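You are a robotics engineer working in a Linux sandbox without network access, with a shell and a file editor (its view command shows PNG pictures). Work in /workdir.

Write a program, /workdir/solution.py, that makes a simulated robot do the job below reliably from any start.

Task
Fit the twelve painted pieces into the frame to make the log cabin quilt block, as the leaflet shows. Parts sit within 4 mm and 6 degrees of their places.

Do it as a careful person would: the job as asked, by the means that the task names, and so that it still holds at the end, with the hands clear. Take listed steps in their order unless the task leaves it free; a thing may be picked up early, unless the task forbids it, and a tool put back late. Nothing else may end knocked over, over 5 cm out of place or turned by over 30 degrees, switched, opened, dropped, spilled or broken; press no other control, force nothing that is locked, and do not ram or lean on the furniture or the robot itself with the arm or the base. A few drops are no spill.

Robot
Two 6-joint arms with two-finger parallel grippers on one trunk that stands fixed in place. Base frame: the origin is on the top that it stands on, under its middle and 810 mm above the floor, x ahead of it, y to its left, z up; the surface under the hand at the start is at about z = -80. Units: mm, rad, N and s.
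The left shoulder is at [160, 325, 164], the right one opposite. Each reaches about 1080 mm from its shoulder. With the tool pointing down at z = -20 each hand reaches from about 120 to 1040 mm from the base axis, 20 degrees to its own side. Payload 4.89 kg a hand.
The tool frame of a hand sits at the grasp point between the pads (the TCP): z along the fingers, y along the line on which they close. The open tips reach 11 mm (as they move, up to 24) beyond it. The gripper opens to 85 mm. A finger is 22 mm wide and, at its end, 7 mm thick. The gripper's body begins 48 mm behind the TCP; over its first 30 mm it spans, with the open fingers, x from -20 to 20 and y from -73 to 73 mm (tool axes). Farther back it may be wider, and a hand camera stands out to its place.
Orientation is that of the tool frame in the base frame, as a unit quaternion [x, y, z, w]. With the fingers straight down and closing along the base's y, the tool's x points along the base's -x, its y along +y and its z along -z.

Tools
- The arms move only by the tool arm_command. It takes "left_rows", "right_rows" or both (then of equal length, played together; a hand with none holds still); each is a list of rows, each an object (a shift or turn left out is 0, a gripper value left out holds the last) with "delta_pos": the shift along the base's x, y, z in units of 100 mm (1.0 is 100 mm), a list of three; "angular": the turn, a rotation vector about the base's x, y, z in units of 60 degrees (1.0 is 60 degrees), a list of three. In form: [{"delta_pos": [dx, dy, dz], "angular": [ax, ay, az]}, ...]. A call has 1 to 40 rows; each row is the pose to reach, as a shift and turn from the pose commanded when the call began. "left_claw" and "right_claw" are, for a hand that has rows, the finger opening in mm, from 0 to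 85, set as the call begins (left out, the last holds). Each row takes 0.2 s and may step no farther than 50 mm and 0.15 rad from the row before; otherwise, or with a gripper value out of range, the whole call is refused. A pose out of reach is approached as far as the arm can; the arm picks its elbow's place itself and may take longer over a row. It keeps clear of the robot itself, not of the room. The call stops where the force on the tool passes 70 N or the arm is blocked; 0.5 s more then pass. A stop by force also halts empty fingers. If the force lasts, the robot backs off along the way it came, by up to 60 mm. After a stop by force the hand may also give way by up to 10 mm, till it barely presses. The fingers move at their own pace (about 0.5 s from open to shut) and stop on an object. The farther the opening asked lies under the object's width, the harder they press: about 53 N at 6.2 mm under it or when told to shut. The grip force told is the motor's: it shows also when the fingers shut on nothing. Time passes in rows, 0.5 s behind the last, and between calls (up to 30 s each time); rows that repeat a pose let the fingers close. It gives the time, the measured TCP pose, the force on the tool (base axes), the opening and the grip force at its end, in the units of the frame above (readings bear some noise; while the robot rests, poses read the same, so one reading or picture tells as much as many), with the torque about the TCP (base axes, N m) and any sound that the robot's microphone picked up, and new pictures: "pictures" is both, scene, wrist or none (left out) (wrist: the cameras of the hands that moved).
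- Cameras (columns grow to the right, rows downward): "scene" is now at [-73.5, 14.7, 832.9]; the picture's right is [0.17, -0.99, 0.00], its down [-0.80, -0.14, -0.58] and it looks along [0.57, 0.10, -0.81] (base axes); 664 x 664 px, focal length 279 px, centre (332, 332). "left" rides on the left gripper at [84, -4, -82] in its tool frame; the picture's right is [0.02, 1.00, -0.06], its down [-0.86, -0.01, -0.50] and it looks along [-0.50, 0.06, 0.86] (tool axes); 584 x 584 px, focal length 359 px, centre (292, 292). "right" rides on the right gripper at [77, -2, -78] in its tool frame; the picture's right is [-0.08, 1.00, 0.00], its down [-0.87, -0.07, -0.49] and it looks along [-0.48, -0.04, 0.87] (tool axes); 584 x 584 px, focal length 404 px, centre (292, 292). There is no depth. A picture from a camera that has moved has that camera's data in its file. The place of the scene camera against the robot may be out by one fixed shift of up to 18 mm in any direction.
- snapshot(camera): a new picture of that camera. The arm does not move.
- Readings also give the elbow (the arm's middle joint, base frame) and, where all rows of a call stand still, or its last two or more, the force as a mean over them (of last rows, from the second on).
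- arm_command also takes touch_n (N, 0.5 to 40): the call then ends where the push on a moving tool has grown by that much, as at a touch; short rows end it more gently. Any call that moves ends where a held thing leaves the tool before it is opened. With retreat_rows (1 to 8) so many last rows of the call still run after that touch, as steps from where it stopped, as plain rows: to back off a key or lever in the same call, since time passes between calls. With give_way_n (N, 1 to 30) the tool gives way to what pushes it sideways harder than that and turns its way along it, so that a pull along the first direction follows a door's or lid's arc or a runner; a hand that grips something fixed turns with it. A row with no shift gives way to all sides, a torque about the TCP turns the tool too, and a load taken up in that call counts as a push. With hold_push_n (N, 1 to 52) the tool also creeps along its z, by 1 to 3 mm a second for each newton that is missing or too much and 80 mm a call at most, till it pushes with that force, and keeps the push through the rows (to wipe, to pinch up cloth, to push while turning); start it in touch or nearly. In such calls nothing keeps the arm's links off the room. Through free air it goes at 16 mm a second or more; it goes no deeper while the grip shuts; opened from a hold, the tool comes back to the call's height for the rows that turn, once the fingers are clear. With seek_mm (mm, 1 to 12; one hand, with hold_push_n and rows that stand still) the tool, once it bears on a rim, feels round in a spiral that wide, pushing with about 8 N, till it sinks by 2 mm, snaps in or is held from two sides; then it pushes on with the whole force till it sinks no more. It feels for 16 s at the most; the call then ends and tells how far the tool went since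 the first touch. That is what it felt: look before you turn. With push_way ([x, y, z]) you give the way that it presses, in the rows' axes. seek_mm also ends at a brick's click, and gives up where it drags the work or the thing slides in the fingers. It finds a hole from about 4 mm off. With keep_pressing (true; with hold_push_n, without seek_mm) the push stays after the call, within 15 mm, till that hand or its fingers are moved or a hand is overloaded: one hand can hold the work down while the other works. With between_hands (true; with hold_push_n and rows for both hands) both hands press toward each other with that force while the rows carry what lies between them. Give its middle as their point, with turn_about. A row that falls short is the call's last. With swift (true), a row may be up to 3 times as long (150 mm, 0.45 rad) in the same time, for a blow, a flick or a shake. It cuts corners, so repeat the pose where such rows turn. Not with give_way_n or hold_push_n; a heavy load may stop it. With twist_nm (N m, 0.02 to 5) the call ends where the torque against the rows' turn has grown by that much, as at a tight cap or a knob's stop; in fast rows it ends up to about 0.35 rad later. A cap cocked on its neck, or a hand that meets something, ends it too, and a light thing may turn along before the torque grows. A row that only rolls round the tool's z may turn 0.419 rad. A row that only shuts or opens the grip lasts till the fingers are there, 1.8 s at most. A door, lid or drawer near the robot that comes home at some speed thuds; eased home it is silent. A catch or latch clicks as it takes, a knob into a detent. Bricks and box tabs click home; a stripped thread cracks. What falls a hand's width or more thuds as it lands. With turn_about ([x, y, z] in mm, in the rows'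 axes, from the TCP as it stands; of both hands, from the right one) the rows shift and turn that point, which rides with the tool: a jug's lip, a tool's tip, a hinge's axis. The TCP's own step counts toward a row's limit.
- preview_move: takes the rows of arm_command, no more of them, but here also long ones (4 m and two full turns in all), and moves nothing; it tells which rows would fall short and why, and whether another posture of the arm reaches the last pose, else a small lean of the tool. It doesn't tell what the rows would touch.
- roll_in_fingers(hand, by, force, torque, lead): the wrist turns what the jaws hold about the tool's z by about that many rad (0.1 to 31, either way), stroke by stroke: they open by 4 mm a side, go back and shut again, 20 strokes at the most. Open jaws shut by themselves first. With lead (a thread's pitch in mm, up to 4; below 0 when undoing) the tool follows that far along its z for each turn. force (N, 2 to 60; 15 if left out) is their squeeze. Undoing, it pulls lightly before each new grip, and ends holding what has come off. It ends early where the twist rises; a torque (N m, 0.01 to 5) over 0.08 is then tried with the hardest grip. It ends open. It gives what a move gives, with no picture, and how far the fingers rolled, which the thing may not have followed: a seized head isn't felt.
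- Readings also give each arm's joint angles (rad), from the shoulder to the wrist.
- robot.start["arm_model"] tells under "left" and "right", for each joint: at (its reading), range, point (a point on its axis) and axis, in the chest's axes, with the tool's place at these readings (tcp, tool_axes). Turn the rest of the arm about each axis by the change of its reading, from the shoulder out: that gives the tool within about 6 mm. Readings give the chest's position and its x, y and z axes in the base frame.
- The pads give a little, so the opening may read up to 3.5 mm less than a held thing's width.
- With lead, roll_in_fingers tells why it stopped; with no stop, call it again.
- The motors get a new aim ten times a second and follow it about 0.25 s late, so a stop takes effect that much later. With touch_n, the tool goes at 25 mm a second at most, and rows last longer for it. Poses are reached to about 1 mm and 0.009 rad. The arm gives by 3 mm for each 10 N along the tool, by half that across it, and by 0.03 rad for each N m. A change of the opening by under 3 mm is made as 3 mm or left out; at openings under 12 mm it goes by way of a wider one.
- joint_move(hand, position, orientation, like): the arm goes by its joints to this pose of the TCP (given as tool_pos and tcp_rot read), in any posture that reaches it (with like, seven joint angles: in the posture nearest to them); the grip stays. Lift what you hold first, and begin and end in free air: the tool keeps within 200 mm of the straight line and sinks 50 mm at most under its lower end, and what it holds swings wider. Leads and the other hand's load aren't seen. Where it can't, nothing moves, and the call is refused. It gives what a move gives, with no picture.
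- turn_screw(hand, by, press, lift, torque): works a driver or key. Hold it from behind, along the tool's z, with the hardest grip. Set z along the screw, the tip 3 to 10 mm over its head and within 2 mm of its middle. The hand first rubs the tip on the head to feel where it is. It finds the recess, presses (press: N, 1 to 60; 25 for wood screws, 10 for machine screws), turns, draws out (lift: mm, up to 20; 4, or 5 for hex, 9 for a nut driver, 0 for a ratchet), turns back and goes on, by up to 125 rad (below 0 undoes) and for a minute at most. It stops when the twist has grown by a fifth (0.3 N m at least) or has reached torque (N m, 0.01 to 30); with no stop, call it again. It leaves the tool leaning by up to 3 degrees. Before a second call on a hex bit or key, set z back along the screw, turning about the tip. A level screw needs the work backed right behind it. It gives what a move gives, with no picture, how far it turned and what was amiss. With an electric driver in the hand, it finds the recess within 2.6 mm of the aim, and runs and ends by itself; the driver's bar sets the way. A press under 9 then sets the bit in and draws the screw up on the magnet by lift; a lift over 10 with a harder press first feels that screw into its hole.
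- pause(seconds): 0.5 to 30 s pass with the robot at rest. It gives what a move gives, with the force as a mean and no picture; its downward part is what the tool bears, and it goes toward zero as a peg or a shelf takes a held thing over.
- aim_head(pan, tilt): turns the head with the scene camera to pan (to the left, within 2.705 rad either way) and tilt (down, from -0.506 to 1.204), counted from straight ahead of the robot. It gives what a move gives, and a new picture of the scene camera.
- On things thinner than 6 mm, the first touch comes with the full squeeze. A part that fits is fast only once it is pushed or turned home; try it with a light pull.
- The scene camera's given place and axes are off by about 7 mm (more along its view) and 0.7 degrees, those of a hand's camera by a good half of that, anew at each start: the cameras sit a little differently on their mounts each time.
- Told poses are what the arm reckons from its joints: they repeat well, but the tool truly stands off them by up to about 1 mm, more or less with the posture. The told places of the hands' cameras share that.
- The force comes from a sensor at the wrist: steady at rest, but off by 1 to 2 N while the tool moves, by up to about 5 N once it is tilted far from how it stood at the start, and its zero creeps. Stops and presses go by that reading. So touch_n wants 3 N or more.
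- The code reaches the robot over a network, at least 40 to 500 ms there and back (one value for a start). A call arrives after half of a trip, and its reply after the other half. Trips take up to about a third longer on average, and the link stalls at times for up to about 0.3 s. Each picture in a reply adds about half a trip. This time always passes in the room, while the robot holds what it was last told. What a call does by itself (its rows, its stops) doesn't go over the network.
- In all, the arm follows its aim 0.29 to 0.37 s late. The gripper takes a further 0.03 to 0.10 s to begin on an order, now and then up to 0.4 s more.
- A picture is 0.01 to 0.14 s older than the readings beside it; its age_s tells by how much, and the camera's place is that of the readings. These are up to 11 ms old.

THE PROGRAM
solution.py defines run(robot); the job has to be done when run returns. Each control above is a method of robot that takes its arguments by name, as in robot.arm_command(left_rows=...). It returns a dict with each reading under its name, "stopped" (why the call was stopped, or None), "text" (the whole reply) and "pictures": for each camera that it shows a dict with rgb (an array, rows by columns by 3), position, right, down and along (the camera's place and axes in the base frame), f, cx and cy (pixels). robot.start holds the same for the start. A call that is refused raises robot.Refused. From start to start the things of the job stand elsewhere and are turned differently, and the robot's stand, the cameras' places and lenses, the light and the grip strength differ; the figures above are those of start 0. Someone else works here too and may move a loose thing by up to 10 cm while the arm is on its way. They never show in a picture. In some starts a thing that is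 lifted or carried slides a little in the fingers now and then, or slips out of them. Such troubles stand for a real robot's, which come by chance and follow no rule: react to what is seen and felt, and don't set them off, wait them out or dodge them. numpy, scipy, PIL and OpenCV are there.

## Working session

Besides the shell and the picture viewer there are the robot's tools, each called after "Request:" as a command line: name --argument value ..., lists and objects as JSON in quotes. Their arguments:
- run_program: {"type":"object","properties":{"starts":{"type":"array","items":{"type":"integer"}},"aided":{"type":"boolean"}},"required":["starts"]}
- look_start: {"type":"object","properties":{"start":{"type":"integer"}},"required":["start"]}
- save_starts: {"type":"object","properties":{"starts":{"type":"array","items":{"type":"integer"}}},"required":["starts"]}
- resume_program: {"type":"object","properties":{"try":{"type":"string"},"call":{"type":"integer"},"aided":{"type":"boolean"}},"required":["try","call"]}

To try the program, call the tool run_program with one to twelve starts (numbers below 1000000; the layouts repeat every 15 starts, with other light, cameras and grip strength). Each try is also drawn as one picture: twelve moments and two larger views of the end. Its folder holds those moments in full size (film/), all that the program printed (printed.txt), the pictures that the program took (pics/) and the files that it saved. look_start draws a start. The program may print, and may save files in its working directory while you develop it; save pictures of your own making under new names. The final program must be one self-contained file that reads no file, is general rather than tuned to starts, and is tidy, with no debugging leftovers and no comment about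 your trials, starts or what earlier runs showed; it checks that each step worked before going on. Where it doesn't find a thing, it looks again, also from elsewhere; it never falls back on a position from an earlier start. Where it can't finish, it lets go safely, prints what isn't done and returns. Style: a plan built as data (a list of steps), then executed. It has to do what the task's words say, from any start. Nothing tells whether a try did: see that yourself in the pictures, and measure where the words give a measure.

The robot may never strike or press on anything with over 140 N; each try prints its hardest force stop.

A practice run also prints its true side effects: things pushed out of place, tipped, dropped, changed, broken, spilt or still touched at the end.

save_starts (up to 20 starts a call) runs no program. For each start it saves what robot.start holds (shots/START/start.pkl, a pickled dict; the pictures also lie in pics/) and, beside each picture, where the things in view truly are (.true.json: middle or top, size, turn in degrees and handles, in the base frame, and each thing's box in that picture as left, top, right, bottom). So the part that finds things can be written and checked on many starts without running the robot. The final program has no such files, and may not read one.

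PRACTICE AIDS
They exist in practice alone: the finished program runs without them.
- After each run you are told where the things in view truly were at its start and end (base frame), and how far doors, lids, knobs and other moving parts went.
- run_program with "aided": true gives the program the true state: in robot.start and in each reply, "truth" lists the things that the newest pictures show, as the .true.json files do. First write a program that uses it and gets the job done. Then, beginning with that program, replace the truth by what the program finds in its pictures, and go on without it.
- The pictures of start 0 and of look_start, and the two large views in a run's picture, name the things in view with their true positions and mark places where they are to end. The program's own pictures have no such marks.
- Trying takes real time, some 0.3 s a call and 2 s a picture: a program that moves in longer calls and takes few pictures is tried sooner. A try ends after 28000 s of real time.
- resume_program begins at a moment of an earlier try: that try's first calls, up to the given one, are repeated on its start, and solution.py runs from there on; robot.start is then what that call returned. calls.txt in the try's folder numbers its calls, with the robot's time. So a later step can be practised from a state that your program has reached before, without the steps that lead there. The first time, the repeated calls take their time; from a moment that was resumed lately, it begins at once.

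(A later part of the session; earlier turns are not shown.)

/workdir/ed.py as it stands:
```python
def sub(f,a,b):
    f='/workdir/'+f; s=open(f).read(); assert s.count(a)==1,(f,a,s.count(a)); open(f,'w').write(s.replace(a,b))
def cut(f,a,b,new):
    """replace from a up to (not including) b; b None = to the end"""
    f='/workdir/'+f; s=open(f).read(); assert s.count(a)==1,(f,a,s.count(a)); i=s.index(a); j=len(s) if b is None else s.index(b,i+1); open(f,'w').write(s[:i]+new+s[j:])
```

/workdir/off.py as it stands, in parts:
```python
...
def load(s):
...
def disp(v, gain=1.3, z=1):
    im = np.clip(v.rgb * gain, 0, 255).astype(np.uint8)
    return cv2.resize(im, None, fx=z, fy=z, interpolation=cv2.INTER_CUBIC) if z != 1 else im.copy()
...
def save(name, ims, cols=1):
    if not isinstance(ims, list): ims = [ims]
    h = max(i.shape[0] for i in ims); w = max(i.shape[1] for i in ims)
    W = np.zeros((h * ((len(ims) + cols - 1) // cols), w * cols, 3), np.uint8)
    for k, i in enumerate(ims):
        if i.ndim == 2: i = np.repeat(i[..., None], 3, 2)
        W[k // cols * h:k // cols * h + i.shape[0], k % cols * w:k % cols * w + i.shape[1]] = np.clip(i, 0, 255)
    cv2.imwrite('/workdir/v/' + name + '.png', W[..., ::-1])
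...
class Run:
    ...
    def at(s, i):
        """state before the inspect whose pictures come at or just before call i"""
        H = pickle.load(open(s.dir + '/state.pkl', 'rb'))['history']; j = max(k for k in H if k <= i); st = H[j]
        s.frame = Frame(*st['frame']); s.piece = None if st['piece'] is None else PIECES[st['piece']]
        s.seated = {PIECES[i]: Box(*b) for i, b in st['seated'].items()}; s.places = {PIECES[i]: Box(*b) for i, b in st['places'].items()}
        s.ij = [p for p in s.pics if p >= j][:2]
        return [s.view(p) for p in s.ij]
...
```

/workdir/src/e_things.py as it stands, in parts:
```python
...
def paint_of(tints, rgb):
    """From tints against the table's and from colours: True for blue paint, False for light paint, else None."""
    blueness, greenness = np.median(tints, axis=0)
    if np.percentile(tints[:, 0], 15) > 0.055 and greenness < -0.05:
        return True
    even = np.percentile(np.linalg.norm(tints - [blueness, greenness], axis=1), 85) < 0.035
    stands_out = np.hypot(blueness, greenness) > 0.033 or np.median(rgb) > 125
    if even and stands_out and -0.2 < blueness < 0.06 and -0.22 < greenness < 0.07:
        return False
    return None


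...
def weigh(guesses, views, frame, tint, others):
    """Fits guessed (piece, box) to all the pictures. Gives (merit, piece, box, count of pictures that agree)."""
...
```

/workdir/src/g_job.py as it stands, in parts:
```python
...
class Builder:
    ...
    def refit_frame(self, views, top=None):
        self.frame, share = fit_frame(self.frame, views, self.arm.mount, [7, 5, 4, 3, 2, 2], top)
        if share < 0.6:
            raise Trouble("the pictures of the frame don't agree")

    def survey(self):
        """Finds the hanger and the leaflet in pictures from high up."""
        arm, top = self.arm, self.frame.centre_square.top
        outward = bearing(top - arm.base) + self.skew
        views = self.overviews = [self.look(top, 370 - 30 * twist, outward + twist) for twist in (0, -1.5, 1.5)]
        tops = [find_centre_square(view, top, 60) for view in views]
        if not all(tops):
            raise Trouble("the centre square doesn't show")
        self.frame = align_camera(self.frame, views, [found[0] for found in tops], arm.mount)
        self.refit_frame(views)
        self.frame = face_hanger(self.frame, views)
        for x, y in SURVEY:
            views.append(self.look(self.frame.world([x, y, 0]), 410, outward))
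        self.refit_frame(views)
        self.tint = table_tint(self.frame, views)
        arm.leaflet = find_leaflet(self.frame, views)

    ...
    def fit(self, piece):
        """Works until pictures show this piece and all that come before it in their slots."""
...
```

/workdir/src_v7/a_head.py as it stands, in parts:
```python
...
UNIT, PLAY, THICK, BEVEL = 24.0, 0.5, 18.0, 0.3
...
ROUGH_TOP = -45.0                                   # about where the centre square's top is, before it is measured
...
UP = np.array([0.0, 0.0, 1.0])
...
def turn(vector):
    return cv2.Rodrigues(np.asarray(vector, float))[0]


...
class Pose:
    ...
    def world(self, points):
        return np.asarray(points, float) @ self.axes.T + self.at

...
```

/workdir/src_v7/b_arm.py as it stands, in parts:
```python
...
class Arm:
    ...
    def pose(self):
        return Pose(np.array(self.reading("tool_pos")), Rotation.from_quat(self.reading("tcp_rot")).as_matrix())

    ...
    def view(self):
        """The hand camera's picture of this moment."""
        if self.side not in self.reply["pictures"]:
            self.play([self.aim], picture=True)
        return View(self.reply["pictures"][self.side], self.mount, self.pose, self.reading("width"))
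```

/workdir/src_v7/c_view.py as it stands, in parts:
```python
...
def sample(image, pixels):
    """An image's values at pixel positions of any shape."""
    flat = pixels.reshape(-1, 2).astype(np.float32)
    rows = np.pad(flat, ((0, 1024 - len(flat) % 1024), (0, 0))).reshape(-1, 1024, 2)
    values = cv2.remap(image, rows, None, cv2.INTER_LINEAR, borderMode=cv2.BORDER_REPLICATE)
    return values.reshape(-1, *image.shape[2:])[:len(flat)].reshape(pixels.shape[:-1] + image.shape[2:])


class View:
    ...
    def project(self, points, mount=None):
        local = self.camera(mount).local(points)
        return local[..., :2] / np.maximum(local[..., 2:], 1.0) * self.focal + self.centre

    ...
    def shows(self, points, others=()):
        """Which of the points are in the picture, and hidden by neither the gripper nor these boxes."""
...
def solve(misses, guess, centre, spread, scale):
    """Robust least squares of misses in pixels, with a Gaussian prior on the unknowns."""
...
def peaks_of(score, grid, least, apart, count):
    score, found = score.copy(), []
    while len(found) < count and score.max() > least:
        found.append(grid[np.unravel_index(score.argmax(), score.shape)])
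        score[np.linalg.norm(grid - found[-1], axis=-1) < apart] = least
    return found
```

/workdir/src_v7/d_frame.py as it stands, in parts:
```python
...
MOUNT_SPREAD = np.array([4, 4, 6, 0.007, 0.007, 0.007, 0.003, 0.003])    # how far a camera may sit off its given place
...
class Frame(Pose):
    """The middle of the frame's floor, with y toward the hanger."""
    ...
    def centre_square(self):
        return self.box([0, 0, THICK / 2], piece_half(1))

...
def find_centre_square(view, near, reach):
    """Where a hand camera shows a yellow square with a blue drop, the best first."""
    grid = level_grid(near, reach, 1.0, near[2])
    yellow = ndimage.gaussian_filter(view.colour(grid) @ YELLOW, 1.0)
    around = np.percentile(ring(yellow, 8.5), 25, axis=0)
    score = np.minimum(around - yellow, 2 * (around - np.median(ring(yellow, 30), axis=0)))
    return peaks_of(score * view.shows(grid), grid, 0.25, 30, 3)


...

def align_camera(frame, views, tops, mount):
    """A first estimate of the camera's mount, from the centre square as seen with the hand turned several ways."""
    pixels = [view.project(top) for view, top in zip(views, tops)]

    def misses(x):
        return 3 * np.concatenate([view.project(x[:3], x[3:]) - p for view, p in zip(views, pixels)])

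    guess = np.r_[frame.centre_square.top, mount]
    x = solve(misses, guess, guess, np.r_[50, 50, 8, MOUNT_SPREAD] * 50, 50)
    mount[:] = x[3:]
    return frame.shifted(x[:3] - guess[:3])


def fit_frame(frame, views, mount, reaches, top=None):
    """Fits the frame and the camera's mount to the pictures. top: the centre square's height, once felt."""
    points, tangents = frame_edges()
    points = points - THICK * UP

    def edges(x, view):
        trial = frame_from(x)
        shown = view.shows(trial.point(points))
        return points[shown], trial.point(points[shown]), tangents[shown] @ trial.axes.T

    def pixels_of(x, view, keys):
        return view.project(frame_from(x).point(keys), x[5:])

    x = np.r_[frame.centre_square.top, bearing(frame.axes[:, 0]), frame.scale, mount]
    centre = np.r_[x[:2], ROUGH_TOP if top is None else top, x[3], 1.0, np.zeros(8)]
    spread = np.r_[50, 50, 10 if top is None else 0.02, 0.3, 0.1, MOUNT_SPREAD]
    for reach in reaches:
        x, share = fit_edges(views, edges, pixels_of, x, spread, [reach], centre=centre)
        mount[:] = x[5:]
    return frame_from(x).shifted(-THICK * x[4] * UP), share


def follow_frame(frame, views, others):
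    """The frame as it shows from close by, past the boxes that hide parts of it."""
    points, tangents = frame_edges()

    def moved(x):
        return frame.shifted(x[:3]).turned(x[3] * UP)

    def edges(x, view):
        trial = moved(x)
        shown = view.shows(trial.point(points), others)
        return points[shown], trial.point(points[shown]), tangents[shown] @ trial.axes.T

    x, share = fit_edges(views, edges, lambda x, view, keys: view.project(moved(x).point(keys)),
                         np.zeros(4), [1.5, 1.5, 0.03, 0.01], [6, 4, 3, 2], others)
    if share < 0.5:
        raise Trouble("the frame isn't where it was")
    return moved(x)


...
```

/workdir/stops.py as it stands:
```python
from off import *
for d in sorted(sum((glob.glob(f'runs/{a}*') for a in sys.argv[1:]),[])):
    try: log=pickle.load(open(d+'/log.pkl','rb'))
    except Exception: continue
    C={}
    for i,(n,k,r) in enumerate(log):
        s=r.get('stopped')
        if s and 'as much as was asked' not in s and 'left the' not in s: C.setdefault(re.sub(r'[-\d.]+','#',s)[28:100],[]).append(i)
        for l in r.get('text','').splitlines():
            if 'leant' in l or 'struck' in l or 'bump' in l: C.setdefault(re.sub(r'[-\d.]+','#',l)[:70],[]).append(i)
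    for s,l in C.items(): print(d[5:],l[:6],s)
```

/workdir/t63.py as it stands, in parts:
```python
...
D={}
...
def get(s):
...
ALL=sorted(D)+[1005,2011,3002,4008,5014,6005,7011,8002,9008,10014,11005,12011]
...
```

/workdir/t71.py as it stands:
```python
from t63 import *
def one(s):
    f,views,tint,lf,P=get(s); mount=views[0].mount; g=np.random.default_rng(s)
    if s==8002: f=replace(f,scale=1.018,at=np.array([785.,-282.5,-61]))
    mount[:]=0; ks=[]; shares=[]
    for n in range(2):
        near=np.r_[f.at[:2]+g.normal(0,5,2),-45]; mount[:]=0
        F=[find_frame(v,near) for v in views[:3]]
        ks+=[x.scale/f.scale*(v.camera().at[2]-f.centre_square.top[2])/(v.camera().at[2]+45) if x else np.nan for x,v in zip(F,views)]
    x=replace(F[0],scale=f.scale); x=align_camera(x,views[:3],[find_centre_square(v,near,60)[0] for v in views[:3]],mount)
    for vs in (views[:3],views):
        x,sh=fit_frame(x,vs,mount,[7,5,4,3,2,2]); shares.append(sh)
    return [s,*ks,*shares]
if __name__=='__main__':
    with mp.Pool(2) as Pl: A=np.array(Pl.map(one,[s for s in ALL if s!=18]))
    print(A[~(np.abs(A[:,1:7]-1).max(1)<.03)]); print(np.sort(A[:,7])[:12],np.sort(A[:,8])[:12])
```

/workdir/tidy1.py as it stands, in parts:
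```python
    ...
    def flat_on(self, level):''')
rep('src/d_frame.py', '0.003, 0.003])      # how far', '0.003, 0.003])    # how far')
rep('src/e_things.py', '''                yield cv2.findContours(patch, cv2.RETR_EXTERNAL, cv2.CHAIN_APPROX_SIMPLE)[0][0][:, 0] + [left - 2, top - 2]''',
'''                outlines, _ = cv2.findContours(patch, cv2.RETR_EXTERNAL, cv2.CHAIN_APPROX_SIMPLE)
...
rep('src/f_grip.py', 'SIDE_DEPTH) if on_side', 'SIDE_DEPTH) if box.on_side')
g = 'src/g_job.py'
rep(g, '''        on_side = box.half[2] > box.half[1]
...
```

```bash
cd /workdir && cat > t72.py <<'EOF'
import off
from t63 import *
def one(s):
    f,views,tint,lf,P=get(s); out=[s]; S=[]
    def pk(score,grid,*a):
        near=np.linalg.norm((grid-f.at)[...,:2],axis=-1)<22; S.append((score[near].max(),score[~near].max())); return []
    off.peaks_of=pk
    for v in views[:3]: find_centre_square(v,np.r_[f.at[:2],-45],300)
    return out+[x[0] for x in S]+[max(x[1] for x in S),f.scale]
if __name__=='__main__':
    with mp.Pool(2) as Pl: A=np.array(Pl.map(one,[s for s in ALL if s!=18]))
    print(A[np.argsort(A[:,1:4].min(1))][:12]); print(np.percentile(A[:,1:4],[5,25,50]),np.percentile(A[:,4],[50,90,100]))
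    ims=[]
    for s in A[np.argsort(A[:,1:4].min(1))][:4,0]:
        f,views,*_=get(int(s))
        for v in views[:3]:
            c=v.project(f.centre_square.top).astype(int); ims.append(cv2.resize(disp(v)[c[1]-50:c[1]+50,c[0]-50:c[0]+50],(250,250),interpolation=cv2.INTER_CUBIC))
    save('cs',ims,6)
EOF
time python3 t72.py
```

```text
[[28.    0.79  0.9  -0.    0.84  0.98]
 [36.    0.5   0.62  0.74  0.52  0.93]
 [31.    0.5   0.76  0.63  0.25  0.98]
 [34.    0.51  0.73  0.79  0.66  0.98]
 [29.    0.52  0.81  0.66  0.63  1.  ]
 [65.    0.52  0.66  0.73  0.42  1.05]
 [42.    0.52  0.79  0.78  0.55  1.03]
 [51.    0.52  0.69  0.76  0.36  0.93]
 [61.    0.54  0.85  0.71  0.54  0.98]
 [17.    0.54  0.7   0.74  0.63  1.06]
 [81.    0.54  0.69  0.79  0.5   0.93]
 [25.    0.55  0.71  0.82  0.63  0.93]]
[0.54 0.69 0.85] [0.82 1.31 2.05]
real	0m44.105s
user	1m10.554s
sys	0m7.939s
```

View /workdir/v/cs.png

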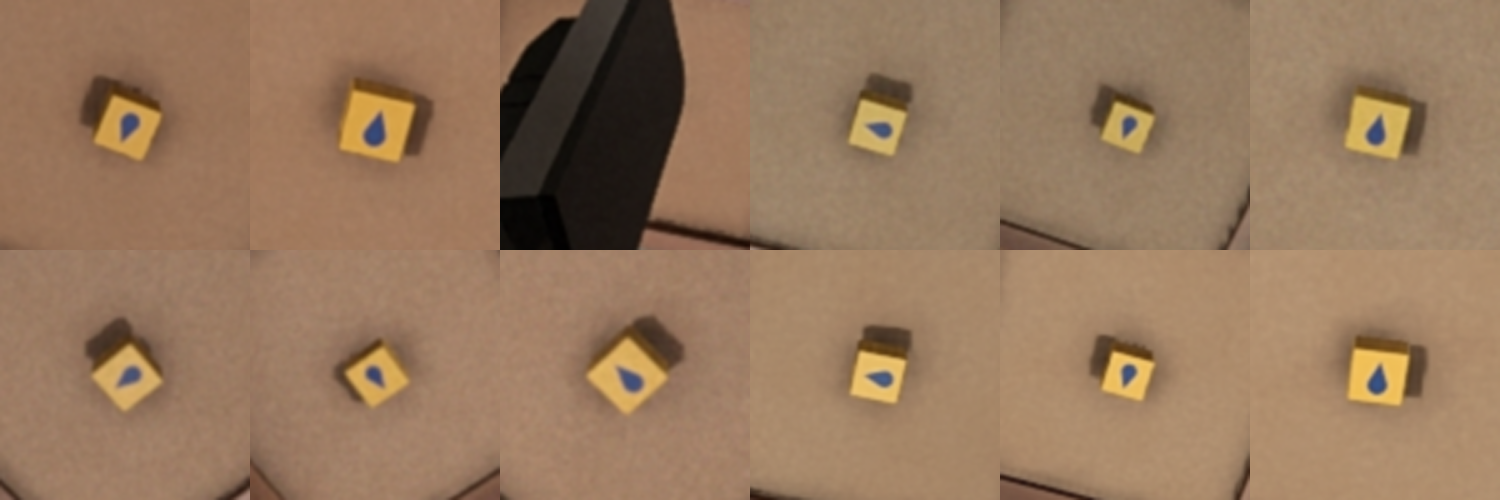

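```bash
cd /workdir && sed -i 's/if s!=18\]/if s not in (18,28)]/' t71.py && time python3 t71.py; python3 - <<'EOF'
from t63 import *
R=Run(D[28]); print(R.dir,R.pics[:10],[ (n,list(r['pictures'])) for n,k,r in R.log[:9]])
EOF
```

```text
[[   15.       0.95     0.97     1.02     1.       0.97     1.02     0.96     0.97]
 [   19.       1.       1.02     1.03     1.       1.02     1.02     0.96     0.97]
 [   25.       1.01     1.01     0.99     1.01     1.01     0.96     0.94     0.96]
 [   26.       0.99     1.01     1.02     0.99     0.97     1.02     0.93     0.91]
 [   29.       1.02     1.04     1.02     1.02     1.04     1.02     0.97     0.97]
 [   30.       1.03     1.03     1.04     1.03     1.03     1.04     0.97     0.98]
 [   31.       1.       0.97     1.03     1.       1.02     1.02     0.94     0.96]
 [   33.       0.95     0.94     0.98     0.95     0.94     0.98     0.94     0.95]
 [   34.       0.99     0.96     1.       1.       0.96     1.       0.91     0.93]
 [   40.       1.02     1.04     1.02     1.02     1.       1.02     0.94     0.94]
 [   48.       1.       1.       1.04     1.04     1.       1.04     0.91     0.91]
 [   50.       1.01     0.97     1.01     1.01     0.97     1.01     0.91     0.91]
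 [   51.       1.03     1.05     1.03     1.03     1.01     1.03     0.95     0.92]
 [   52.       0.96     0.96     0.96     0.95     0.96     0.96     0.96     0.94]
 [   55.       0.95     1.       0.99     0.97     0.99     0.99     0.92     0.9 ]
 [   59.       0.98     0.99     0.96     0.99     0.98     0.96     0.96     0.97]
 [   60.       0.97     0.98     0.99     0.99     0.98     0.99     0.95     0.96]
 [   63.       0.97     0.97     0.98     0.97     0.97     0.98     0.87     0.89]
 [   78.       1.03     1.05     1.03     1.03     1.02     1.03     0.93     0.9 ]
 [ 1005.       0.94     1.01     0.99     0.94     1.01     0.95     0.96     0.95]
 [ 2011.       1.03     1.02     1.       1.       1.02     1.       0.92     0.96]
 [ 8002.       1.01     1.03     1.04     1.01     1.03     1.02     0.95     0.94]
 [11005.       1.03     1.01     1.01     1.01     0.96     1.01     0.95     0.96]
 [12011.       1.02     1.03     1.05     1.02     1.03     1.05     0.95     0.92]]
[0.87 0.87 0.88 0.89 0.91 0.91 0.91 0.91 0.92 0.92 0.92 0.92] [0.85 0.87 0.89 0.89 0.89 0.9  0.9  0.9  0.91 0.91 0.91 0.91]
/workdir/runs/016_start28 [0, 4, 5, 7, 8, 9, 10, 11, 12, 14] [('start', ['scene', 'right', 'left']), ('arm_command', []), ('arm_command', []), ('arm_command', []), ('arm_command', ['right']), ('arm_command', ['right']), ('arm_command', []), ('arm_command', ['right']), ('arm_command', ['right'])]
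real	3m24.212s
user	5m53.955s
sys	0m10.599s
```

```bash
cd /workdir && python3 - <<'EOF'
from ed import *
f='src/d_frame.py'
cut(f,'def align_camera(','def fit_frame(','')
sub(f,'def fit_frame(frame, views, mount, reaches, top=None):','def fit_frame(frame, views, mount, top=None):')
sub(f,'    for reach in reaches:\n','    for reach in (7, 5, 4, 3, 2, 2):\n')
sub(f,'def follow_frame(','''def calibrate(frame, views, tops, mount):
    """Aligns the camera on the centre square, seen with the hand turned several ways, and finds the frame's size."""
    pixels = [view.project(top) for view, top in zip(views, tops)]

    def misses(x):
        return 3 * np.concatenate([view.project(x[:3], x[3:]) - p for view, p in zip(views, pixels)])

    guess = np.r_[frame.at[:2], ROUGH_TOP, np.zeros(8)]
    x = solve(misses, guess, guess, np.r_[50, 50, 8, MOUNT_SPREAD] * 50, 50)
    fits = []
    for scale in np.arange(0.88, 1.13, 0.04):
        mount[:] = x[3:]
        fits.append((*fit_frame(Frame(x[:3] - THICK * scale * UP, frame.axes, scale), views, mount), mount.copy()))
    frame, _, mount[:] = max(fits, key=lambda fit: fit[1])
    return frame


def follow_frame(''')
sub(f,'return peaks_of(score * view.shows(grid), grid, 0.25, 30, 3)','return peaks_of(score * view.shows(grid), grid, 0.25, 30, 5)')
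g='src/g_job.py'
sub(g,'align_camera(self.frame','calibrate(self.frame')
sub(g,'self.arm.mount, [7, 5, 4, 3, 2, 2], top)','self.arm.mount, top)')
sub('src/e_things.py','axis=1), 85) < 0.035','axis=1), 85) < 0.055')
EOF
cat > t73.py <<'EOF'
from t63 import *
import time
def one(s):
    f,views,tint,lf,P=get(s); mount=views[0].mount; g=np.random.default_rng(s)
    if s==8002: f=replace(f,scale=1.018,at=np.array([785.,-282.5,-61]))
    mount[:]=g.normal(0,1,8)*MOUNT_SPREAD*.5
    x=Frame(np.r_[f.at[:2]+g.normal(0,5,2),-63],f.axes@turn(UP*g.normal(0,.025)),1.1); t=time.time()
    x=calibrate(x,views[:3],[find_centre_square(v,x.centre_square.top,60)[0] for v in views[:3]],mount); t=time.time()-t; shares=[]
    for vs in (views[:3],views):
        x,sh=fit_frame(x,vs,mount); shares.append(sh)
    return [s,*(x.at-f.at),100*(x.scale/f.scale-1),*shares,t]
if __name__=='__main__':
    with mp.Pool(2) as Pl: A=np.array(Pl.map(one,[s for s in ALL if s not in (18,28)]))
    print(A.min(0)); print(np.median(A,0)); print(A.max(0))
EOF
time python3 t73.py; python3 reg2.py 026 027; ./mk.sh
```

```text
[15.   -0.57 -1.17 -9.09 -0.31  0.86  0.85  0.55]
[53.    0.16 -0.32  0.07 -0.02  0.94  0.94  0.6 ]
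[12011.       2.12     0.25     7.34     0.13     0.98     0.98     0.65]
02656 102 short cream strip 0.42 2 [-0.1 -0.1 -0.6] 0.0 0
02661 107 long cream strip 0.15 1 [ 0.2 -0.2  0.3] 0.0 0
02661 109 long cream strip 0.15 1 [-0.1 -0.4  0.3] 0.0 0
02663 62 short light blue strip -0.37 0 [-0.3 -4.  -0. ] 0.0 0
02780 62 long light blue strip 0.43 1 [-0.3 -0.2  0.5] 0.0 0
02781 197 long navy strip 0.63 2 [-0.   0.1 -1.4] 1.6 0
02787 215 long navy strip 0.42 1 [0.1 0.3 0. ] 0.0 0
270 [0.33 0.6  0.73 0.77] [0.45 0.52 0.37]
1714 solution.py
real	0m44.813s
user	1m13.343s
sys	0m5.892s
```

```bash
cd /workdir && ls -t /tmp/reg_*.pkl | head -3; python3 - <<'EOF'
import pickle,glob,os
f=sorted(glob.glob('/tmp/reg_*.pkl'),key=os.path.getmtime)[-1]; r=pickle.load(open(f,'rb')); print(f,len(r),sorted({x['run'][:3] for x in r}))
EOF
```

```text
/tmp/reg_ab.pkl
/tmp/reg_p2.pkl
/tmp/reg_seam.pkl
/tmp/reg_ab.pkl 189 ['017']
```

```bash
cd /workdir && python3 - <<'EOF'
from t63 import *
R=Run('026_start61'); V=R.at(107); p=R.piece; b=weigh([(p,R.places[p])],V,R.frame,R.tint,[])[0][2]
pts=b.world(np.array(list(product(np.linspace(-0.75, 0.75, 12), (0,), [1]))) * b.half)
print((sample(V[0].tint,V[0].project(pts))-R.tint).T)
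E=[]
for s,d in D.items():
    if s==18: continue
    R=Run(d); i=next(i for i,(n,k,r) in enumerate(R.log) if 'touch_n' in k); E.append(R.pose(i-1).at[2]-R.pose(i).at[2]-20)
print(np.sort(E).round())
EOF
FRESH=1 python3 reg.py even 017 2>&1 | tail -32 | cut -c1-130; python3 - <<'EOF'
import pickle,numpy as np
for t in ('ab','even'):
    res=pickle.load(open(f'/tmp/reg_{t}.pkl','rb'))
    print(t,len(res),'missed',sum('n' not in r for r in res),'n<2',sum(r.get('n',9)<2 for r in res),'err',sum(np.linalg.norm(r.get('err',0))>2.2 for r in res),'lost',sum(bool(r['lost']) for r in res))
EOF
```

```text
[[-0.16 -0.17 -0.17 -0.16 -0.13 -0.11 -0.1  -0.1  -0.09 -0.09 -0.09 -0.1 ]
 [ 0.01  0.03  0.04  0.02  0.01 -0.   -0.01 -0.01 -0.   -0.   -0.01 -0.01]]
[-5. -3. -2. -2. -2. -2. -1. -1. -1. -1. -1. -1. -1. -1. -0. -0. -0. -0. -0. -0. -0. -0. -0.  0.  0.  0.  0.  0.  0.  0.  0.  0.  0.  0.  0.  1.  1.  1.  1.  1.  1.  1.
  1.  1.  1.  1.  2.  2.  2.  3.  3.  3.  4.  4.]
01717 254 short navy [-2. 13.  7.] 0 | 2 [0.6 0.4 0.6] 1 False 
01717 322 long navy [-3.  7.  7.] 0 | 2 [-0.1 -0.3  0.3] 1 False 
01718 122 short cream [ -3. -20.  17.] 0 | 2 [-0.8 -0.1 -0.5] 0 False ['white square']
01718 218 long blue [-54.  38.   6.] 0 | 2 [-0.2  0.   0.2] 0 False 
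01718 220 long blue [-55.  38.   6.] 0 | 2 [0.1 0.1 0.6] 0 False 
01718 271 long grey [-24.   6.   6.] 0 | 2 [0.2 0.  1. ] 0 False 
01718 431 long navy [0. 1. 3.] 22 | 2 [1.1 0.4 2.2] 17 False 
01723 46 white [-39. -25.  10.] 28 | 2 [ 0.3 -0.9 -0.5] 23 False 
01723 394 long navy [-22.  15.   7.] 0 | 2 [-0.1  0.3  0.8] 0 False 
01725 205 short grey [  2. -19.  17.] 0 | 2 [ 0.8  0.2 -0.7] 0 False ['short cream strip']
01726 190 short blue [-19. -36.  18.] 0 | 2 [-0.3 -0.1  0.1] 0 False ['short light blue strip']
01726 218 long blue [-55.  43.   7.] 0 | 2 [ 0.1 -0.3  0.6] 0 False 
01726 220 long blue [-55.  43.   7.] 0 | 2 [ 0.1 -0.3  0.3] 0 False 
01729 109 short light blue [ 90. -54.   5.] 14 | 2 [ 0.2 -0.   1.1] 13 False ['white square']
01729 132 short light blue [ 67. -33.  -0.] 0 | 2 [-0.3  0.1  0.4] 0 False ['white square']
189 cases; seated 135 [-0.09  0.04 -0.26] [0.42 0.46 0.34] [1.47 1.69 0.68] time 3.3 8.951865196228027
ab 189 missed 0 n<2 0 err 1 lost 5
even 189 missed 0 n<2 0 err 1 lost 5
```

```bash
cd /workdir && sed -i 's/axis=1), 85) < 0.055/axis=1), 85) < 0.08/' src/e_things.py && python3 reg2.py 026 027 && FRESH=1 python3 reg.py even2 017 2>&1 | tail -1; python3 - <<'EOF'
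import pickle,numpy as np
for t in ('even','even2'):
    res=pickle.load(open(f'/tmp/reg_{t}.pkl','rb'))
    print(t,len(res),'missed',sum('n' not in r for r in res),'n<2',sum(r.get('n',9)<2 for r in res),'err',sum(np.linalg.norm(r.get('err',0))>2.2 for r in res),'lost',sum(bool(r['lost']) for r in res))
EOF
./mk.sh
```

```text
02656 102 short cream strip 0.42 2 [-0.1 -0.1 -0.6] 0.0 0
02663 62 short light blue strip -0.37 0 [-0.3 -4.  -0. ] 0.0 0
02780 62 long light blue strip 0.43 1 [-0.3 -0.2  0.5] 0.0 0
02781 197 long navy strip 0.63 2 [-0.   0.1 -1.4] 1.6 0
02787 215 long navy strip 0.42 1 [0.1 0.3 0. ] 0.0 0
270 [0.43 0.62 0.73 0.77] [0.45 0.52 0.37]
189 cases; seated 135 [-0.09  0.04 -0.26] [0.42 0.46 0.34] [1.47 1.69 0.68] time 3.3 8.311908960342407
even 189 missed 0 n<2 0 err 1 lost 5
even2 189 missed 0 n<2 0 err 1 lost 5
1714 solution.py
```

Request:
run_program --starts '[9008,102,103,104,109,114,115,116]' --aided true

```text
start 9008: the program ran to its end; ended at 769 s after 234 calls; force stops 0; side effects: none; picture: runs/031_start9008/film.png
truly, at the start (base frame, mm): painted square middle [605.0, -273.0, -67.0], turned 23.0 degrees; painted strip middle [569.0, -515.0, -67.0], turned -33.0 degrees; painted strip middle [906.0, -193.0, -67.0], turned -161.0 degrees; painted strip middle [389.0, -344.0, -67.0], turned -94.0 degrees; painted strip middle [935.0, -569.0, -67.0], turned -57.0 degrees; painted strip middle [1067.0, -285.0, -67.0], turned 4.0 degrees; painted strip middle [743.0, -182.0, -67.0], turned 154.0 degrees; painted strip middle [976.0, -473.0, -67.0], turned 175.0 degrees; painted strip middle [972.0, -234.0, -67.0], turned 100.0 degrees; painted strip middle [542.0, -202.0, -67.0], turned -160.0 degrees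; painted strip middle [548.0, -400.0, -67.0], turned -173.0 degrees; painted strip middle [1051.0, -364.0, -67.0], turned 177.0 degrees; block leaflet middle [646.0, -673.0, 54.0], turned -176.0 degrees; block frame middle [773.0, -363.0, -59.0], turned 178.0 degrees
truly, at the end (base frame, mm): painted square middle [750.0, -349.0, -54.0], turned -1.0 degrees; painted strip middle [762.0, -327.0, -54.0], turned -2.0 degrees; painted strip middle [797.0, -339.0, -54.0], turned -92.0 degrees; painted strip middle [772.0, -373.0, -54.0], turned 178.0 degrees; painted strip middle [726.0, -348.0, -54.0], turned -92.0 degrees; painted strip middle [762.0, -303.0, -54.0], turned -2.0 degrees; painted strip middle [820.0, -339.0, -54.0], turned 88.0 degrees; painted strip middle [771.0, -396.0, -54.0], turned 178.0 degrees; painted strip middle [702.0, -347.0, -54.0], turned 88.0 degrees; painted strip middle [763.0, -278.0, -54.0], turned 179.0 degrees; painted strip middle [843.0, -339.0, -54.0], turned -91.0 degrees; painted strip middle [771.0, -420.0, -54.0], turned 179.0 degrees; block frame middle [773.0, -363.0, -59.0], turned 179.0 degrees; block leaflet middle [646.0, -673.0, 54.0], turned -176.0 degrees
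[156] Fitting the short grey strip: it isn't where it was.
[233] The block is complete.

start 102: the program ran to its end; ended at 700 s after 245 calls; force stops 0; side effects: none; picture: runs/031_start102/film.png
truly, at the start (base frame, mm): painted square middle [589.0, -407.0, -63.0], turned -25.0 degrees; painted strip middle [516.0, -485.0, -63.0], turned 178.0 degrees; painted strip middle [862.0, -182.0, -63.0], turned -170.0 degrees; painted strip middle [618.0, -304.0, -61.0], turned 92.0 degrees; painted strip middle [787.0, -184.0, -63.0], turned 70.0 degrees; painted strip middle [1050.0, -478.0, -63.0], turned -80.0 degrees; painted strip middle [541.0, -204.0, -63.0], turned -172.0 degrees; painted strip middle [945.0, -497.0, -63.0], turned -153.0 degrees; painted strip middle [933.0, -265.0, -63.0], turned -110.0 degrees; painted strip middle [509.0, -271.0, -63.0], turned 174.0 degrees; painted strip middle [399.0, -382.0, -63.0], turned 125.0 degrees; painted strip middle [1073.0, -266.0, -63.0], turned 166.0 degrees; block leaflet middle [637.0, -650.0, 53.0], turned 177.0 degrees
truly, at the end (base frame, mm): painted square middle [722.0, -341.0, -50.0], turned -4.0 degrees; painted strip middle [736.0, -318.0, -50.0], turned 176.0 degrees; painted strip middle [772.0, -333.0, -50.0], turned -94.0 degrees; painted strip middle [745.0, -367.0, -50.0], turned -4.0 degrees; painted strip middle [698.0, -339.0, -50.0], turned 86.0 degrees; painted strip middle [738.0, -293.0, -50.0], turned 175.0 degrees; painted strip middle [796.0, -334.0, -50.0], turned 86.0 degrees; painted strip middle [743.0, -391.0, -50.0], turned 176.0 degrees; painted strip middle [672.0, -337.0, -50.0], turned -94.0 degrees; painted strip middle [739.0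, -267.0, -50.0], turned 176.0 degrees; painted strip middle [821.0, -335.0, -50.0], turned 86.0 degrees; painted strip middle [741.0, -416.0, -50.0], turned -4.0 degrees; block frame middle [746.0, -356.0, -54.0], turned 176.0 degrees; block leaflet middle [637.0, -650.0, 53.0], turned 177.0 degrees
[244] The block is complete.

start 103: the program ran to its end; ended at 1064 s after 368 calls; force stops 0; side effects: none; picture: runs/031_start103/film.png
truly, at the start (base frame, mm): painted square middle [459.0, -250.0, -66.0], turned 147.0 degrees; painted strip middle [667.0, -408.0, -66.0], turned 88.0 degrees; painted strip middle [664.0, -78.0, -66.0], turned 61.0 degrees; painted strip middle [329.0, -90.0, -66.0], turned -11.0 degrees; painted strip middle [895.0, -428.0, -66.0], turned 166.0 degrees; painted strip middle [793.0, -325.0, -66.0], turned 178.0 degrees; painted strip middle [422.0, -117.0, -66.0], turned -116.0 degrees; painted strip middle [776.0, -389.0, -66.0], turned 177.0 degrees; painted strip middle [830.0, -99.0, -66.0], turned 18.0 degrees; painted strip middle [300.0, -166.0, -66.0], turned 172.0 degrees; painted strip middle [375.0, -370.0, -66.0], turned -169.0 degrees; painted strip middle [845.0, -206.0, -66.0], turned -180.0 degrees; block leaflet middle [533.0, -552.0, 67.0], turned 180.0 degrees; block frame middle [617.0, -238.0, -58.0], turned 179.0 degrees
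truly, at the end (base frame, mm): painted square middle [593.0, -225.0, -53.0], turned 178.0 degrees; painted strip middle [605.0, -203.0, -53.0], turned 178.0 degrees; painted strip middle [640.0, -215.0, -53.0], turned 88.0 degrees; painted strip middle [615.0, -249.0, -53.0], turned -2.0 degrees; painted strip middle [569.0, -224.0, -53.0], turned 88.0 degrees; painted strip middle [605.0, -179.0, -53.0], turned 178.0 degrees; painted strip middle [663.0, -215.0, -53.0], turned -92.0 degrees; painted strip middle [615.0, -272.0, -53.0], turned 178.0 degrees; painted strip middle [545.0, -223.0, -53.0], turned 89.0 degrees; painted strip middle [606.0, -155.0, -53.0], turned 179.0 degrees; painted strip middle [687.0, -216.0, -53.0], turned -92.0 degrees; painted strip middle [614.0, -296.0, -53.0], turned 178.0 degrees; block frame middle [616.0, -239.0, -58.0], turned 179.0 degrees; block leaflet middle [533.0, -553.0, 67.0], turned 180.0 degrees
[69] Fitting the long light blue strip: it slipped out of the fingers.
[103] !! the right forearm leant on something, up to 7 N
[126] Fitting the long cream strip: it slipped out of the fingers.
[145] Fitting the long cream strip: it slipped out of the fingers.
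[190] Fitting the long blue strip: it isn't where it was.
[214] Fitting the short grey strip: it slipped out of the fingers.
[268] Fitting the short navy strip: it slipped out of the fingers.
[274] Fitting the short navy strip: it isn't where it was.
[307] Fitting the long navy strip: it slipped out of the fingers.
[326] Fitting the long navy strip: it slipped out of the fingers.
[335] Fitting the long navy strip: it slipped out of the fingers.
[354] Fitting the long navy strip: it slipped out of the fingers.
[367] The block is complete.

start 104: the program ran to its end; ended at 716 s after 224 calls; force stops 0; side effects: none; picture: runs/031_start104/film.png
truly, at the start (base frame, mm): painted square middle [482.0, 463.0, -70.0], turned 17.0 degrees; painted strip middle [694.0, 230.0, -70.0], turned -67.0 degrees; painted strip middle [802.0, 710.0, -70.0], turned -151.0 degrees; painted strip middle [567.0, 216.0, -70.0], turned -149.0 degrees; painted strip middle [967.0, 674.0, -70.0], turned 40.0 degrees; painted strip middle [889.0, 589.0, -70.0], turned -132.0 degrees; painted strip middle [559.0, 542.0, -70.0], turned -95.0 degrees; painted strip middle [1008.0, 553.0, -70.0], turned -126.0 degrees; painted strip middle [880.0, 685.0, -70.0], turned 46.0 degrees; painted strip middle [416.0, 332.0, -70.0], turned -143.0 degrees; painted strip middle [577.0, 384.0, -70.0], turned -44.0 degrees; painted strip middle [890.0, 406.0, -70.0], turned 52.0 degrees
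truly, at the end (base frame, mm): painted square middle [722.0, 479.0, -57.0], turned 44.0 degrees; painted strip middle [715.0, 504.0, -57.0], turned 44.0 degrees; painted strip middle [749.0, 521.0, -57.0], turned 134.0 degrees; painted strip middle [756.0, 478.0, -57.0], turned -136.0 degrees; painted strip middle [704.0, 463.0, -57.0], turned -46.0 degrees; painted strip middle [697.0, 522.0, -57.0], turned -137.0 degrees; painted strip middle [765.0, 537.0, -57.0], turned -46.0 degrees; painted strip middle [772.0, 461.0, -57.0], turned -136.0 degrees; painted strip middle [686.0, 446.0, -57.0], turned -46.0 degrees; painted strip middle [680.0, 540.0, -57.0], turned -136.0 degrees; painted strip middle [782.0, 554.0, -57.0], turned -46.0 degrees; painted strip middle [789.0, 444.0, -57.0], turned 44.0 degrees; block frame middle [749.0, 486.0, -62.0], turned -136.0 degrees; block leaflet middle [1028.0, 287.0, 64.0], turned -132.0 degrees
[223] The block is complete.

start 109: the program ran to its end; ended at 797 s after 290 calls; force stops 0; side effects: none; picture: runs/031_start109/film.png
truly, at the start (base frame, mm): painted square middle [578.0, -357.0, -65.0], turned 25.0 degrees; painted strip middle [441.0, -390.0, -65.0], turned -148.0 degrees; painted strip middle [899.0, -176.0, -65.0], turned 93.0 degrees; painted strip middle [687.0, -123.0, -65.0], turned 22.0 degrees; painted strip middle [1053.0, -189.0, -65.0], turned 173.0 degrees; painted strip middle [977.0, -346.0, -65.0], turned -3.0 degrees; painted strip middle [448.0, -131.0, -65.0], turned -5.0 degrees; painted strip middle [983.0, -399.0, -65.0], turned 163.0 degrees; painted strip middle [878.0, -290.0, -65.0], turned -105.0 degrees; painted strip middle [493.0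, -231.0, -65.0], turned -148.0 degrees; painted strip middle [363.0, -300.0, -65.0], turned -80.0 degrees; painted strip middle [1005.0, -267.0, -65.0], turned -174.0 degrees; block leaflet middle [801.0, -588.0, 70.0], turned -170.0 degrees; block frame middle [735.0, -295.0, -56.0], turned 177.0 degrees
truly, at the end (base frame, mm): painted square middle [712.0, -282.0, -52.0], turned -3.0 degrees; painted strip middle [724.0, -259.0, -52.0], turned 178.0 degrees; painted strip middle [759.0, -272.0, -52.0], turned 87.0 degrees; painted strip middle [733.0, -306.0, -52.0], turned -3.0 degrees; painted strip middle [688.0, -280.0, -52.0], turned -93.0 degrees; painted strip middle [725.0, -235.0, -52.0], turned -3.0 degrees; painted strip middle [782.0, -273.0, -52.0], turned -93.0 degrees; painted strip middle [732.0, -329.0, -52.0], turned 177.0 degrees; painted strip middle [664.0, -278.0, -52.0], turned -93.0 degrees; painted strip middle [726.0, -211.0, -52.0], turned 177.0 degrees; painted strip middle [806.0, -274.0, -52.0], turned -93.0 degrees; painted strip middle [731.0, -352.0, -52.0], turned -3.0 degrees; block frame middle [734.0, -295.0, -56.0], turned 177.0 degrees; block leaflet middle [801.0, -588.0, 70.0], turned -170.0 degrees
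[79] Fitting the short cream strip: it isn't where it was.
[126] Fitting the short blue strip: it slipped out of the fingers.
[192] Fitting the short navy strip: it slipped out of the fingers.
[225] Fitting the long navy strip: it slipped out of the fingers.
[234] Fitting the long navy strip: it slipped out of the fingers.
[240] Fitting the long navy strip: it isn't where it was.
[246] Fitting the long navy strip: it isn't where it was.
[289] The block is complete.

start 114: the program ran to its end; ended at 821 s after 283 calls; force stops 0; side effects: none; picture: runs/031_start114/film.png
truly, at the start (base frame, mm): painted square middle [793.0, -185.0, -60.0], turned -86.0 degrees; painted strip middle [503.0, -399.0, -61.0], turned 97.0 degrees; painted strip middle [696.0, -147.0, -61.0], turned 10.0 degrees; painted strip middle [518.0, -331.0, -61.0], turned -153.0 degrees; painted strip middle [910.0, -392.0, -61.0], turned 174.0 degrees; painted strip middle [731.0, -484.0, -61.0], turned 173.0 degrees; painted strip middle [559.0, -176.0, -61.0], turned -31.0 degrees; painted strip middle [995.0, -468.0, -61.0], turned -165.0 degrees; painted strip middle [1011.0, -238.0, -61.0], turned -59.0 degrees; painted strip middle [403.0, -252.0, -61.0], turned 85.0 degrees; painted strip middle [424.0, -434.0, -61.0], turned 89.0 degrees; painted strip middle [1034.0, -342.0, -61.0], turned -179.0 degrees; block leaflet middle [732.0, -641.0, 62.0], turned 174.0 degrees; block frame middle [739.0, -324.0, -53.0], turned 175.0 degrees
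truly, at the end (base frame, mm): painted square middle [716.0, -309.0, -48.0], turned -95.0 degrees; painted strip middle [730.0, -286.0, -48.0], turned 176.0 degrees; painted strip middle [764.0, -301.0, -48.0], turned 85.0 degrees; painted strip middle [738.0, -334.0, -48.0], turned 175.0 degrees; painted strip middle [692.0, -306.0, -48.0], turned -95.0 degrees; painted strip middle [731.0, -262.0, -48.0], turned 175.0 degrees; painted strip middle [788.0, -302.0, -48.0], turned -95.0 degrees; painted strip middle [736.0, -358.0, -48.0], turned 175.0 degrees; painted strip middle [668.0, -304.0, -48.0], turned -95.0 degrees; painted strip middle [733.0, -238.0, -48.0], turned -4.0 degrees; painted strip middle [812.0, -304.0, -48.0], turned 85.0 degrees; painted strip middle [734.0, -381.0, -48.0], turned 175.0 degrees; block frame middle [739.0, -324.0, -53.0], turned 176.0 degrees; block leaflet middle [732.0, -641.0, 62.0], turned 174.0 degrees
[50] Fitting the white strip: it slipped out of the fingers.
[59] Fitting the white strip: it slipped out of the fingers.
[68] Fitting the white strip: it slipped out of the fingers.
[119] Fitting the short cream strip: it slipped out of the fingers.
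[282] The block is complete.

start 115: the program ran to its end; ended at 654 s after 215 calls; force stops 0; side effects: none; picture: runs/031_start115/film.png
truly, at the start (base frame, mm): painted square middle [626.0, -52.0, -67.0], turned -140.0 degrees; painted strip middle [600.0, -403.0, -67.0], turned 144.0 degrees; painted strip middle [685.0, -65.0, -67.0], turned -171.0 degrees; painted strip middle [550.0, -102.0, -67.0], turned 172.0 degrees; painted strip middle [829.0, -71.0, -67.0], turned 72.0 degrees; painted strip middle [988.0, -254.0, -67.0], turned 25.0 degrees; painted strip middle [437.0, -239.0, -67.0], turned 25.0 degrees; painted strip middle [986.0, -382.0, -67.0], turned 167.0 degrees; painted strip middle [983.0, -128.0, -67.0], turned -162.0 degrees; painted strip middle [434.0, -140.0, -67.0], turned -149.0 degrees; painted strip middle [551.0, -220.0, -67.0], turned -90.0 degrees; painted strip middle [819.0, -391.0, -67.0], turned -169.0 degrees; block leaflet middle [736.0, -557.0, 59.0], turned 179.0 degrees; block frame middle [740.0, -232.0, -59.0], turned 179.0 degrees
truly, at the end (base frame, mm): painted square middle [717.0, -219.0, -55.0], turned 179.0 degrees; painted strip middle [729.0, -197.0, -55.0], turned 179.0 degrees; painted strip middle [761.0, -209.0, -55.0], turned 89.0 degrees; painted strip middle [738.0, -241.0, -55.0], turned 179.0 degrees; painted strip middle [695.0, -218.0, -55.0], turned 89.0 degrees; painted strip middle [728.0, -174.0, -55.0], turned -1.0 degrees; painted strip middle [783.0, -208.0, -55.0], turned 89.0 degrees; painted strip middle [738.0, -263.0, -55.0], turned 179.0 degrees; painted strip middle [672.0, -217.0, -55.0], turned -91.0 degrees; painted strip middle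 [729.0, -152.0, -55.0], turned 179.0 degrees; painted strip middle [806.0, -208.0, -55.0], turned -91.0 degrees; painted strip middle [738.0, -285.0, -55.0], turned 179.0 degrees; block frame middle [739.0, -231.0, -59.0], turned 179.0 degrees; block leaflet middle [736.0, -557.0, 59.0], turned 179.0 degrees
[214] The block is complete.

start 116: the program ran to its end; ended at 947 s after 317 calls; force stops 0; side effects: none; picture: runs/031_start116/film.png
truly, at the start (base frame, mm): painted square middle [704.0, -420.0, -62.0], turned -168.0 degrees; painted strip middle [498.0, -300.0, -62.0], turned -37.0 degrees; painted strip middle [752.0, -90.0, -62.0], turned 126.0 degrees; painted strip middle [555.0, -301.0, -62.0], turned -91.0 degrees; painted strip middle [1114.0, -293.0, -62.0], turned 42.0 degrees; painted strip middle [1052.0, -108.0, -62.0], turned -135.0 degrees; painted strip middle [485.0, -83.0, -62.0], turned -174.0 degrees; painted strip middle [940.0, -422.0, -62.0], turned 156.0 degrees; painted strip middle [915.0, -75.0, -62.0], turned 165.0 degrees; painted strip middle [486.0, -173.0, -62.0], turned 173.0 degrees; painted strip middle [432.0, -409.0, -62.0], turned 150.0 degrees; painted strip middle [1020.0, -222.0, -62.0], turned 179.0 degrees; block leaflet middle [824.0, -579.0, 62.0], turned 176.0 degrees; block frame middle [753.0, -251.0, -53.0], turned 178.0 degrees
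truly, at the end (base frame, mm): painted square middle [728.0, -236.0, -48.0], turned 178.0 degrees; painted strip middle [741.0, -212.0, -48.0], turned -2.0 degrees; painted strip middle [777.0, -225.0, -48.0], turned 88.0 degrees; painted strip middle [751.0, -261.0, -48.0], turned 178.0 degrees; painted strip middle [703.0, -235.0, -48.0], turned 88.0 degrees; painted strip middle [741.0, -188.0, -48.0], turned 178.0 degrees; painted strip middle [801.0, -226.0, -48.0], turned 88.0 degrees; painted strip middle [750.0, -285.0, -48.0], turned 178.0 degrees; painted strip middle [678.0, -234.0, -48.0], turned 88.0 degrees; painted strip middle [742.0, -162.0, -48.0], turned 178.0 degrees; painted strip middle [825.0, -226.0, -48.0], turned 88.0 degrees; painted strip middle [750.0, -310.0, -48.0], turned 178.0 degrees; block frame middle [752.0, -250.0, -53.0], turned 178.0 degrees; block leaflet middle [824.0, -579.0, 62.0], turned 176.0 degrees
[53] Fitting the short light blue strip: it slipped out of the fingers.
[72] Fitting the short light blue strip: it slipped out of the fingers.
[130] Fitting the short cream strip: it slipped out of the fingers.
[189] Fitting the short blue strip: it slipped out of the fingers.
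[245] Fitting the long grey strip: it slipped out of the fingers.
[316] The block is complete.
```

```bash
cd /workdir && ls && ls runs | tail -15 && grep RESULT runs/031*/debug.txt && python3 stops.py 031; wc -l src/*.py
```

```text
chk.py
collect.py
dbg.sh
dev_tail.py
e1.py
e2.py
e3.py
ed.py
endpics.py
ends.txt
final_1.py
fits.pkl
layouts.pkl
lib0.py
mk.sh
mont.py
off.py
pics
plotl.py
pv.py
reg.py
reg2.py
runs
shots
solution.py
src
src_v1
src_v2
src_v3
src_v4
src_v5
src_v6
src_v7
start0
stops.py
summ.py
syn.py
syn2.py
t1.py
t10.py
t11.py
t12.py
t13.py
t14.py
t15.py
t16.py
t17.py
t18.py
t19.py
t2.py
t20.py
t21.py
t22.py
t23.py
t3.py
t30.py
t31.py
t32.py
t33.py
t34.py
t35.py
t36.py
t37.py
t38.py
t39.py
t4.py
t40.py
t41.py
t5.py
t50.py
t51.py
t52.py
t53.py
t6.py
t60.py
t61.py
t62.py
t63.py
t64.py
t65.py
t66.py
t67.py
t68.py
t69.py
t7.py
t70.py
t71.py
t72.py
t73.py
t8.py
t9.py
tidy1.py
truth.py
v
028_start3002
028_start4008
028_start5014
028_start6005
028_start7011
028_start8002
028_start9008
031_start102
031_start103
031_start104
031_start109
031_start114
031_start115
031_start116
031_start9008
runs/031_start102/debug.txt:[245] ** RESULT 12 mm [1.2 0.9 0.8 1.5 1.7 1.  1.2 2.1 1.6 1.9 1.7 1.8] deg 1.0 tilts [0] cpu 94 t 699.8
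runs/031_start103/debug.txt:[368] ** RESULT 12 mm [0.8 1.3 0.9 0.3 0.7 0.7 0.3 0.7 1.1 0.6 0.9 0.3] deg 0.7 tilts [0, 180] cpu 145 t 1063.5
runs/031_start104/debug.txt:[224] ** RESULT 12 mm [0.9 1.9 1.1 1.1 0.7 1.  1.6 0.9 1.2 0.8 1.6 0.6] deg 0.7 tilts [0] cpu 86 t 715.2
runs/031_start109/debug.txt:[290] ** RESULT 12 mm [1.5 1.1 0.7 0.6 0.6 0.6 0.6 0.4 0.7 0.2 0.5 0.8] deg 0.7 tilts [0, 180] cpu 121 t 796.9
runs/031_start114/debug.txt:[283] ** RESULT 12 mm [0.4 0.2 1.2 0.9 1.3 1.  1.2 1.  1.6 0.8 1.  1.9] deg 0.7 tilts [0, 180] cpu 97 t 820.3
runs/031_start115/debug.txt:[215] ** RESULT 12 mm [0.5 0.7 1.2 1.2 0.6 1.  1.4 1.1 1.2 0.5 1.1 1.1] deg 0.1 tilts [0] cpu 79 t 653.8
runs/031_start116/debug.txt:[317] ** RESULT 12 mm [0.6 0.5 0.4 0.8 0.7 0.4 0.6 1.4 1.2 1.1 1.3 0.7] deg 0.5 tilts [0, 180] cpu 104 t 946.2
runs/031_start9008/debug.txt:[234] ** RESULT 12 mm [0.8 1.5 1.  0.9 0.8 1.2 0.9 1.4 1.2 1.  1.4 0.9] deg 0.6 tilts [0] cpu 88 t 768.5
031_start103 [103] the right forearm leant on something, up to # N
  202 src/a_head.py
  162 src/b_arm.py
  161 src/c_view.py
  176 src/d_frame.py
  356 src/e_things.py
   62 src/f_grip.py
  503 src/g_job.py
 1622 total
```

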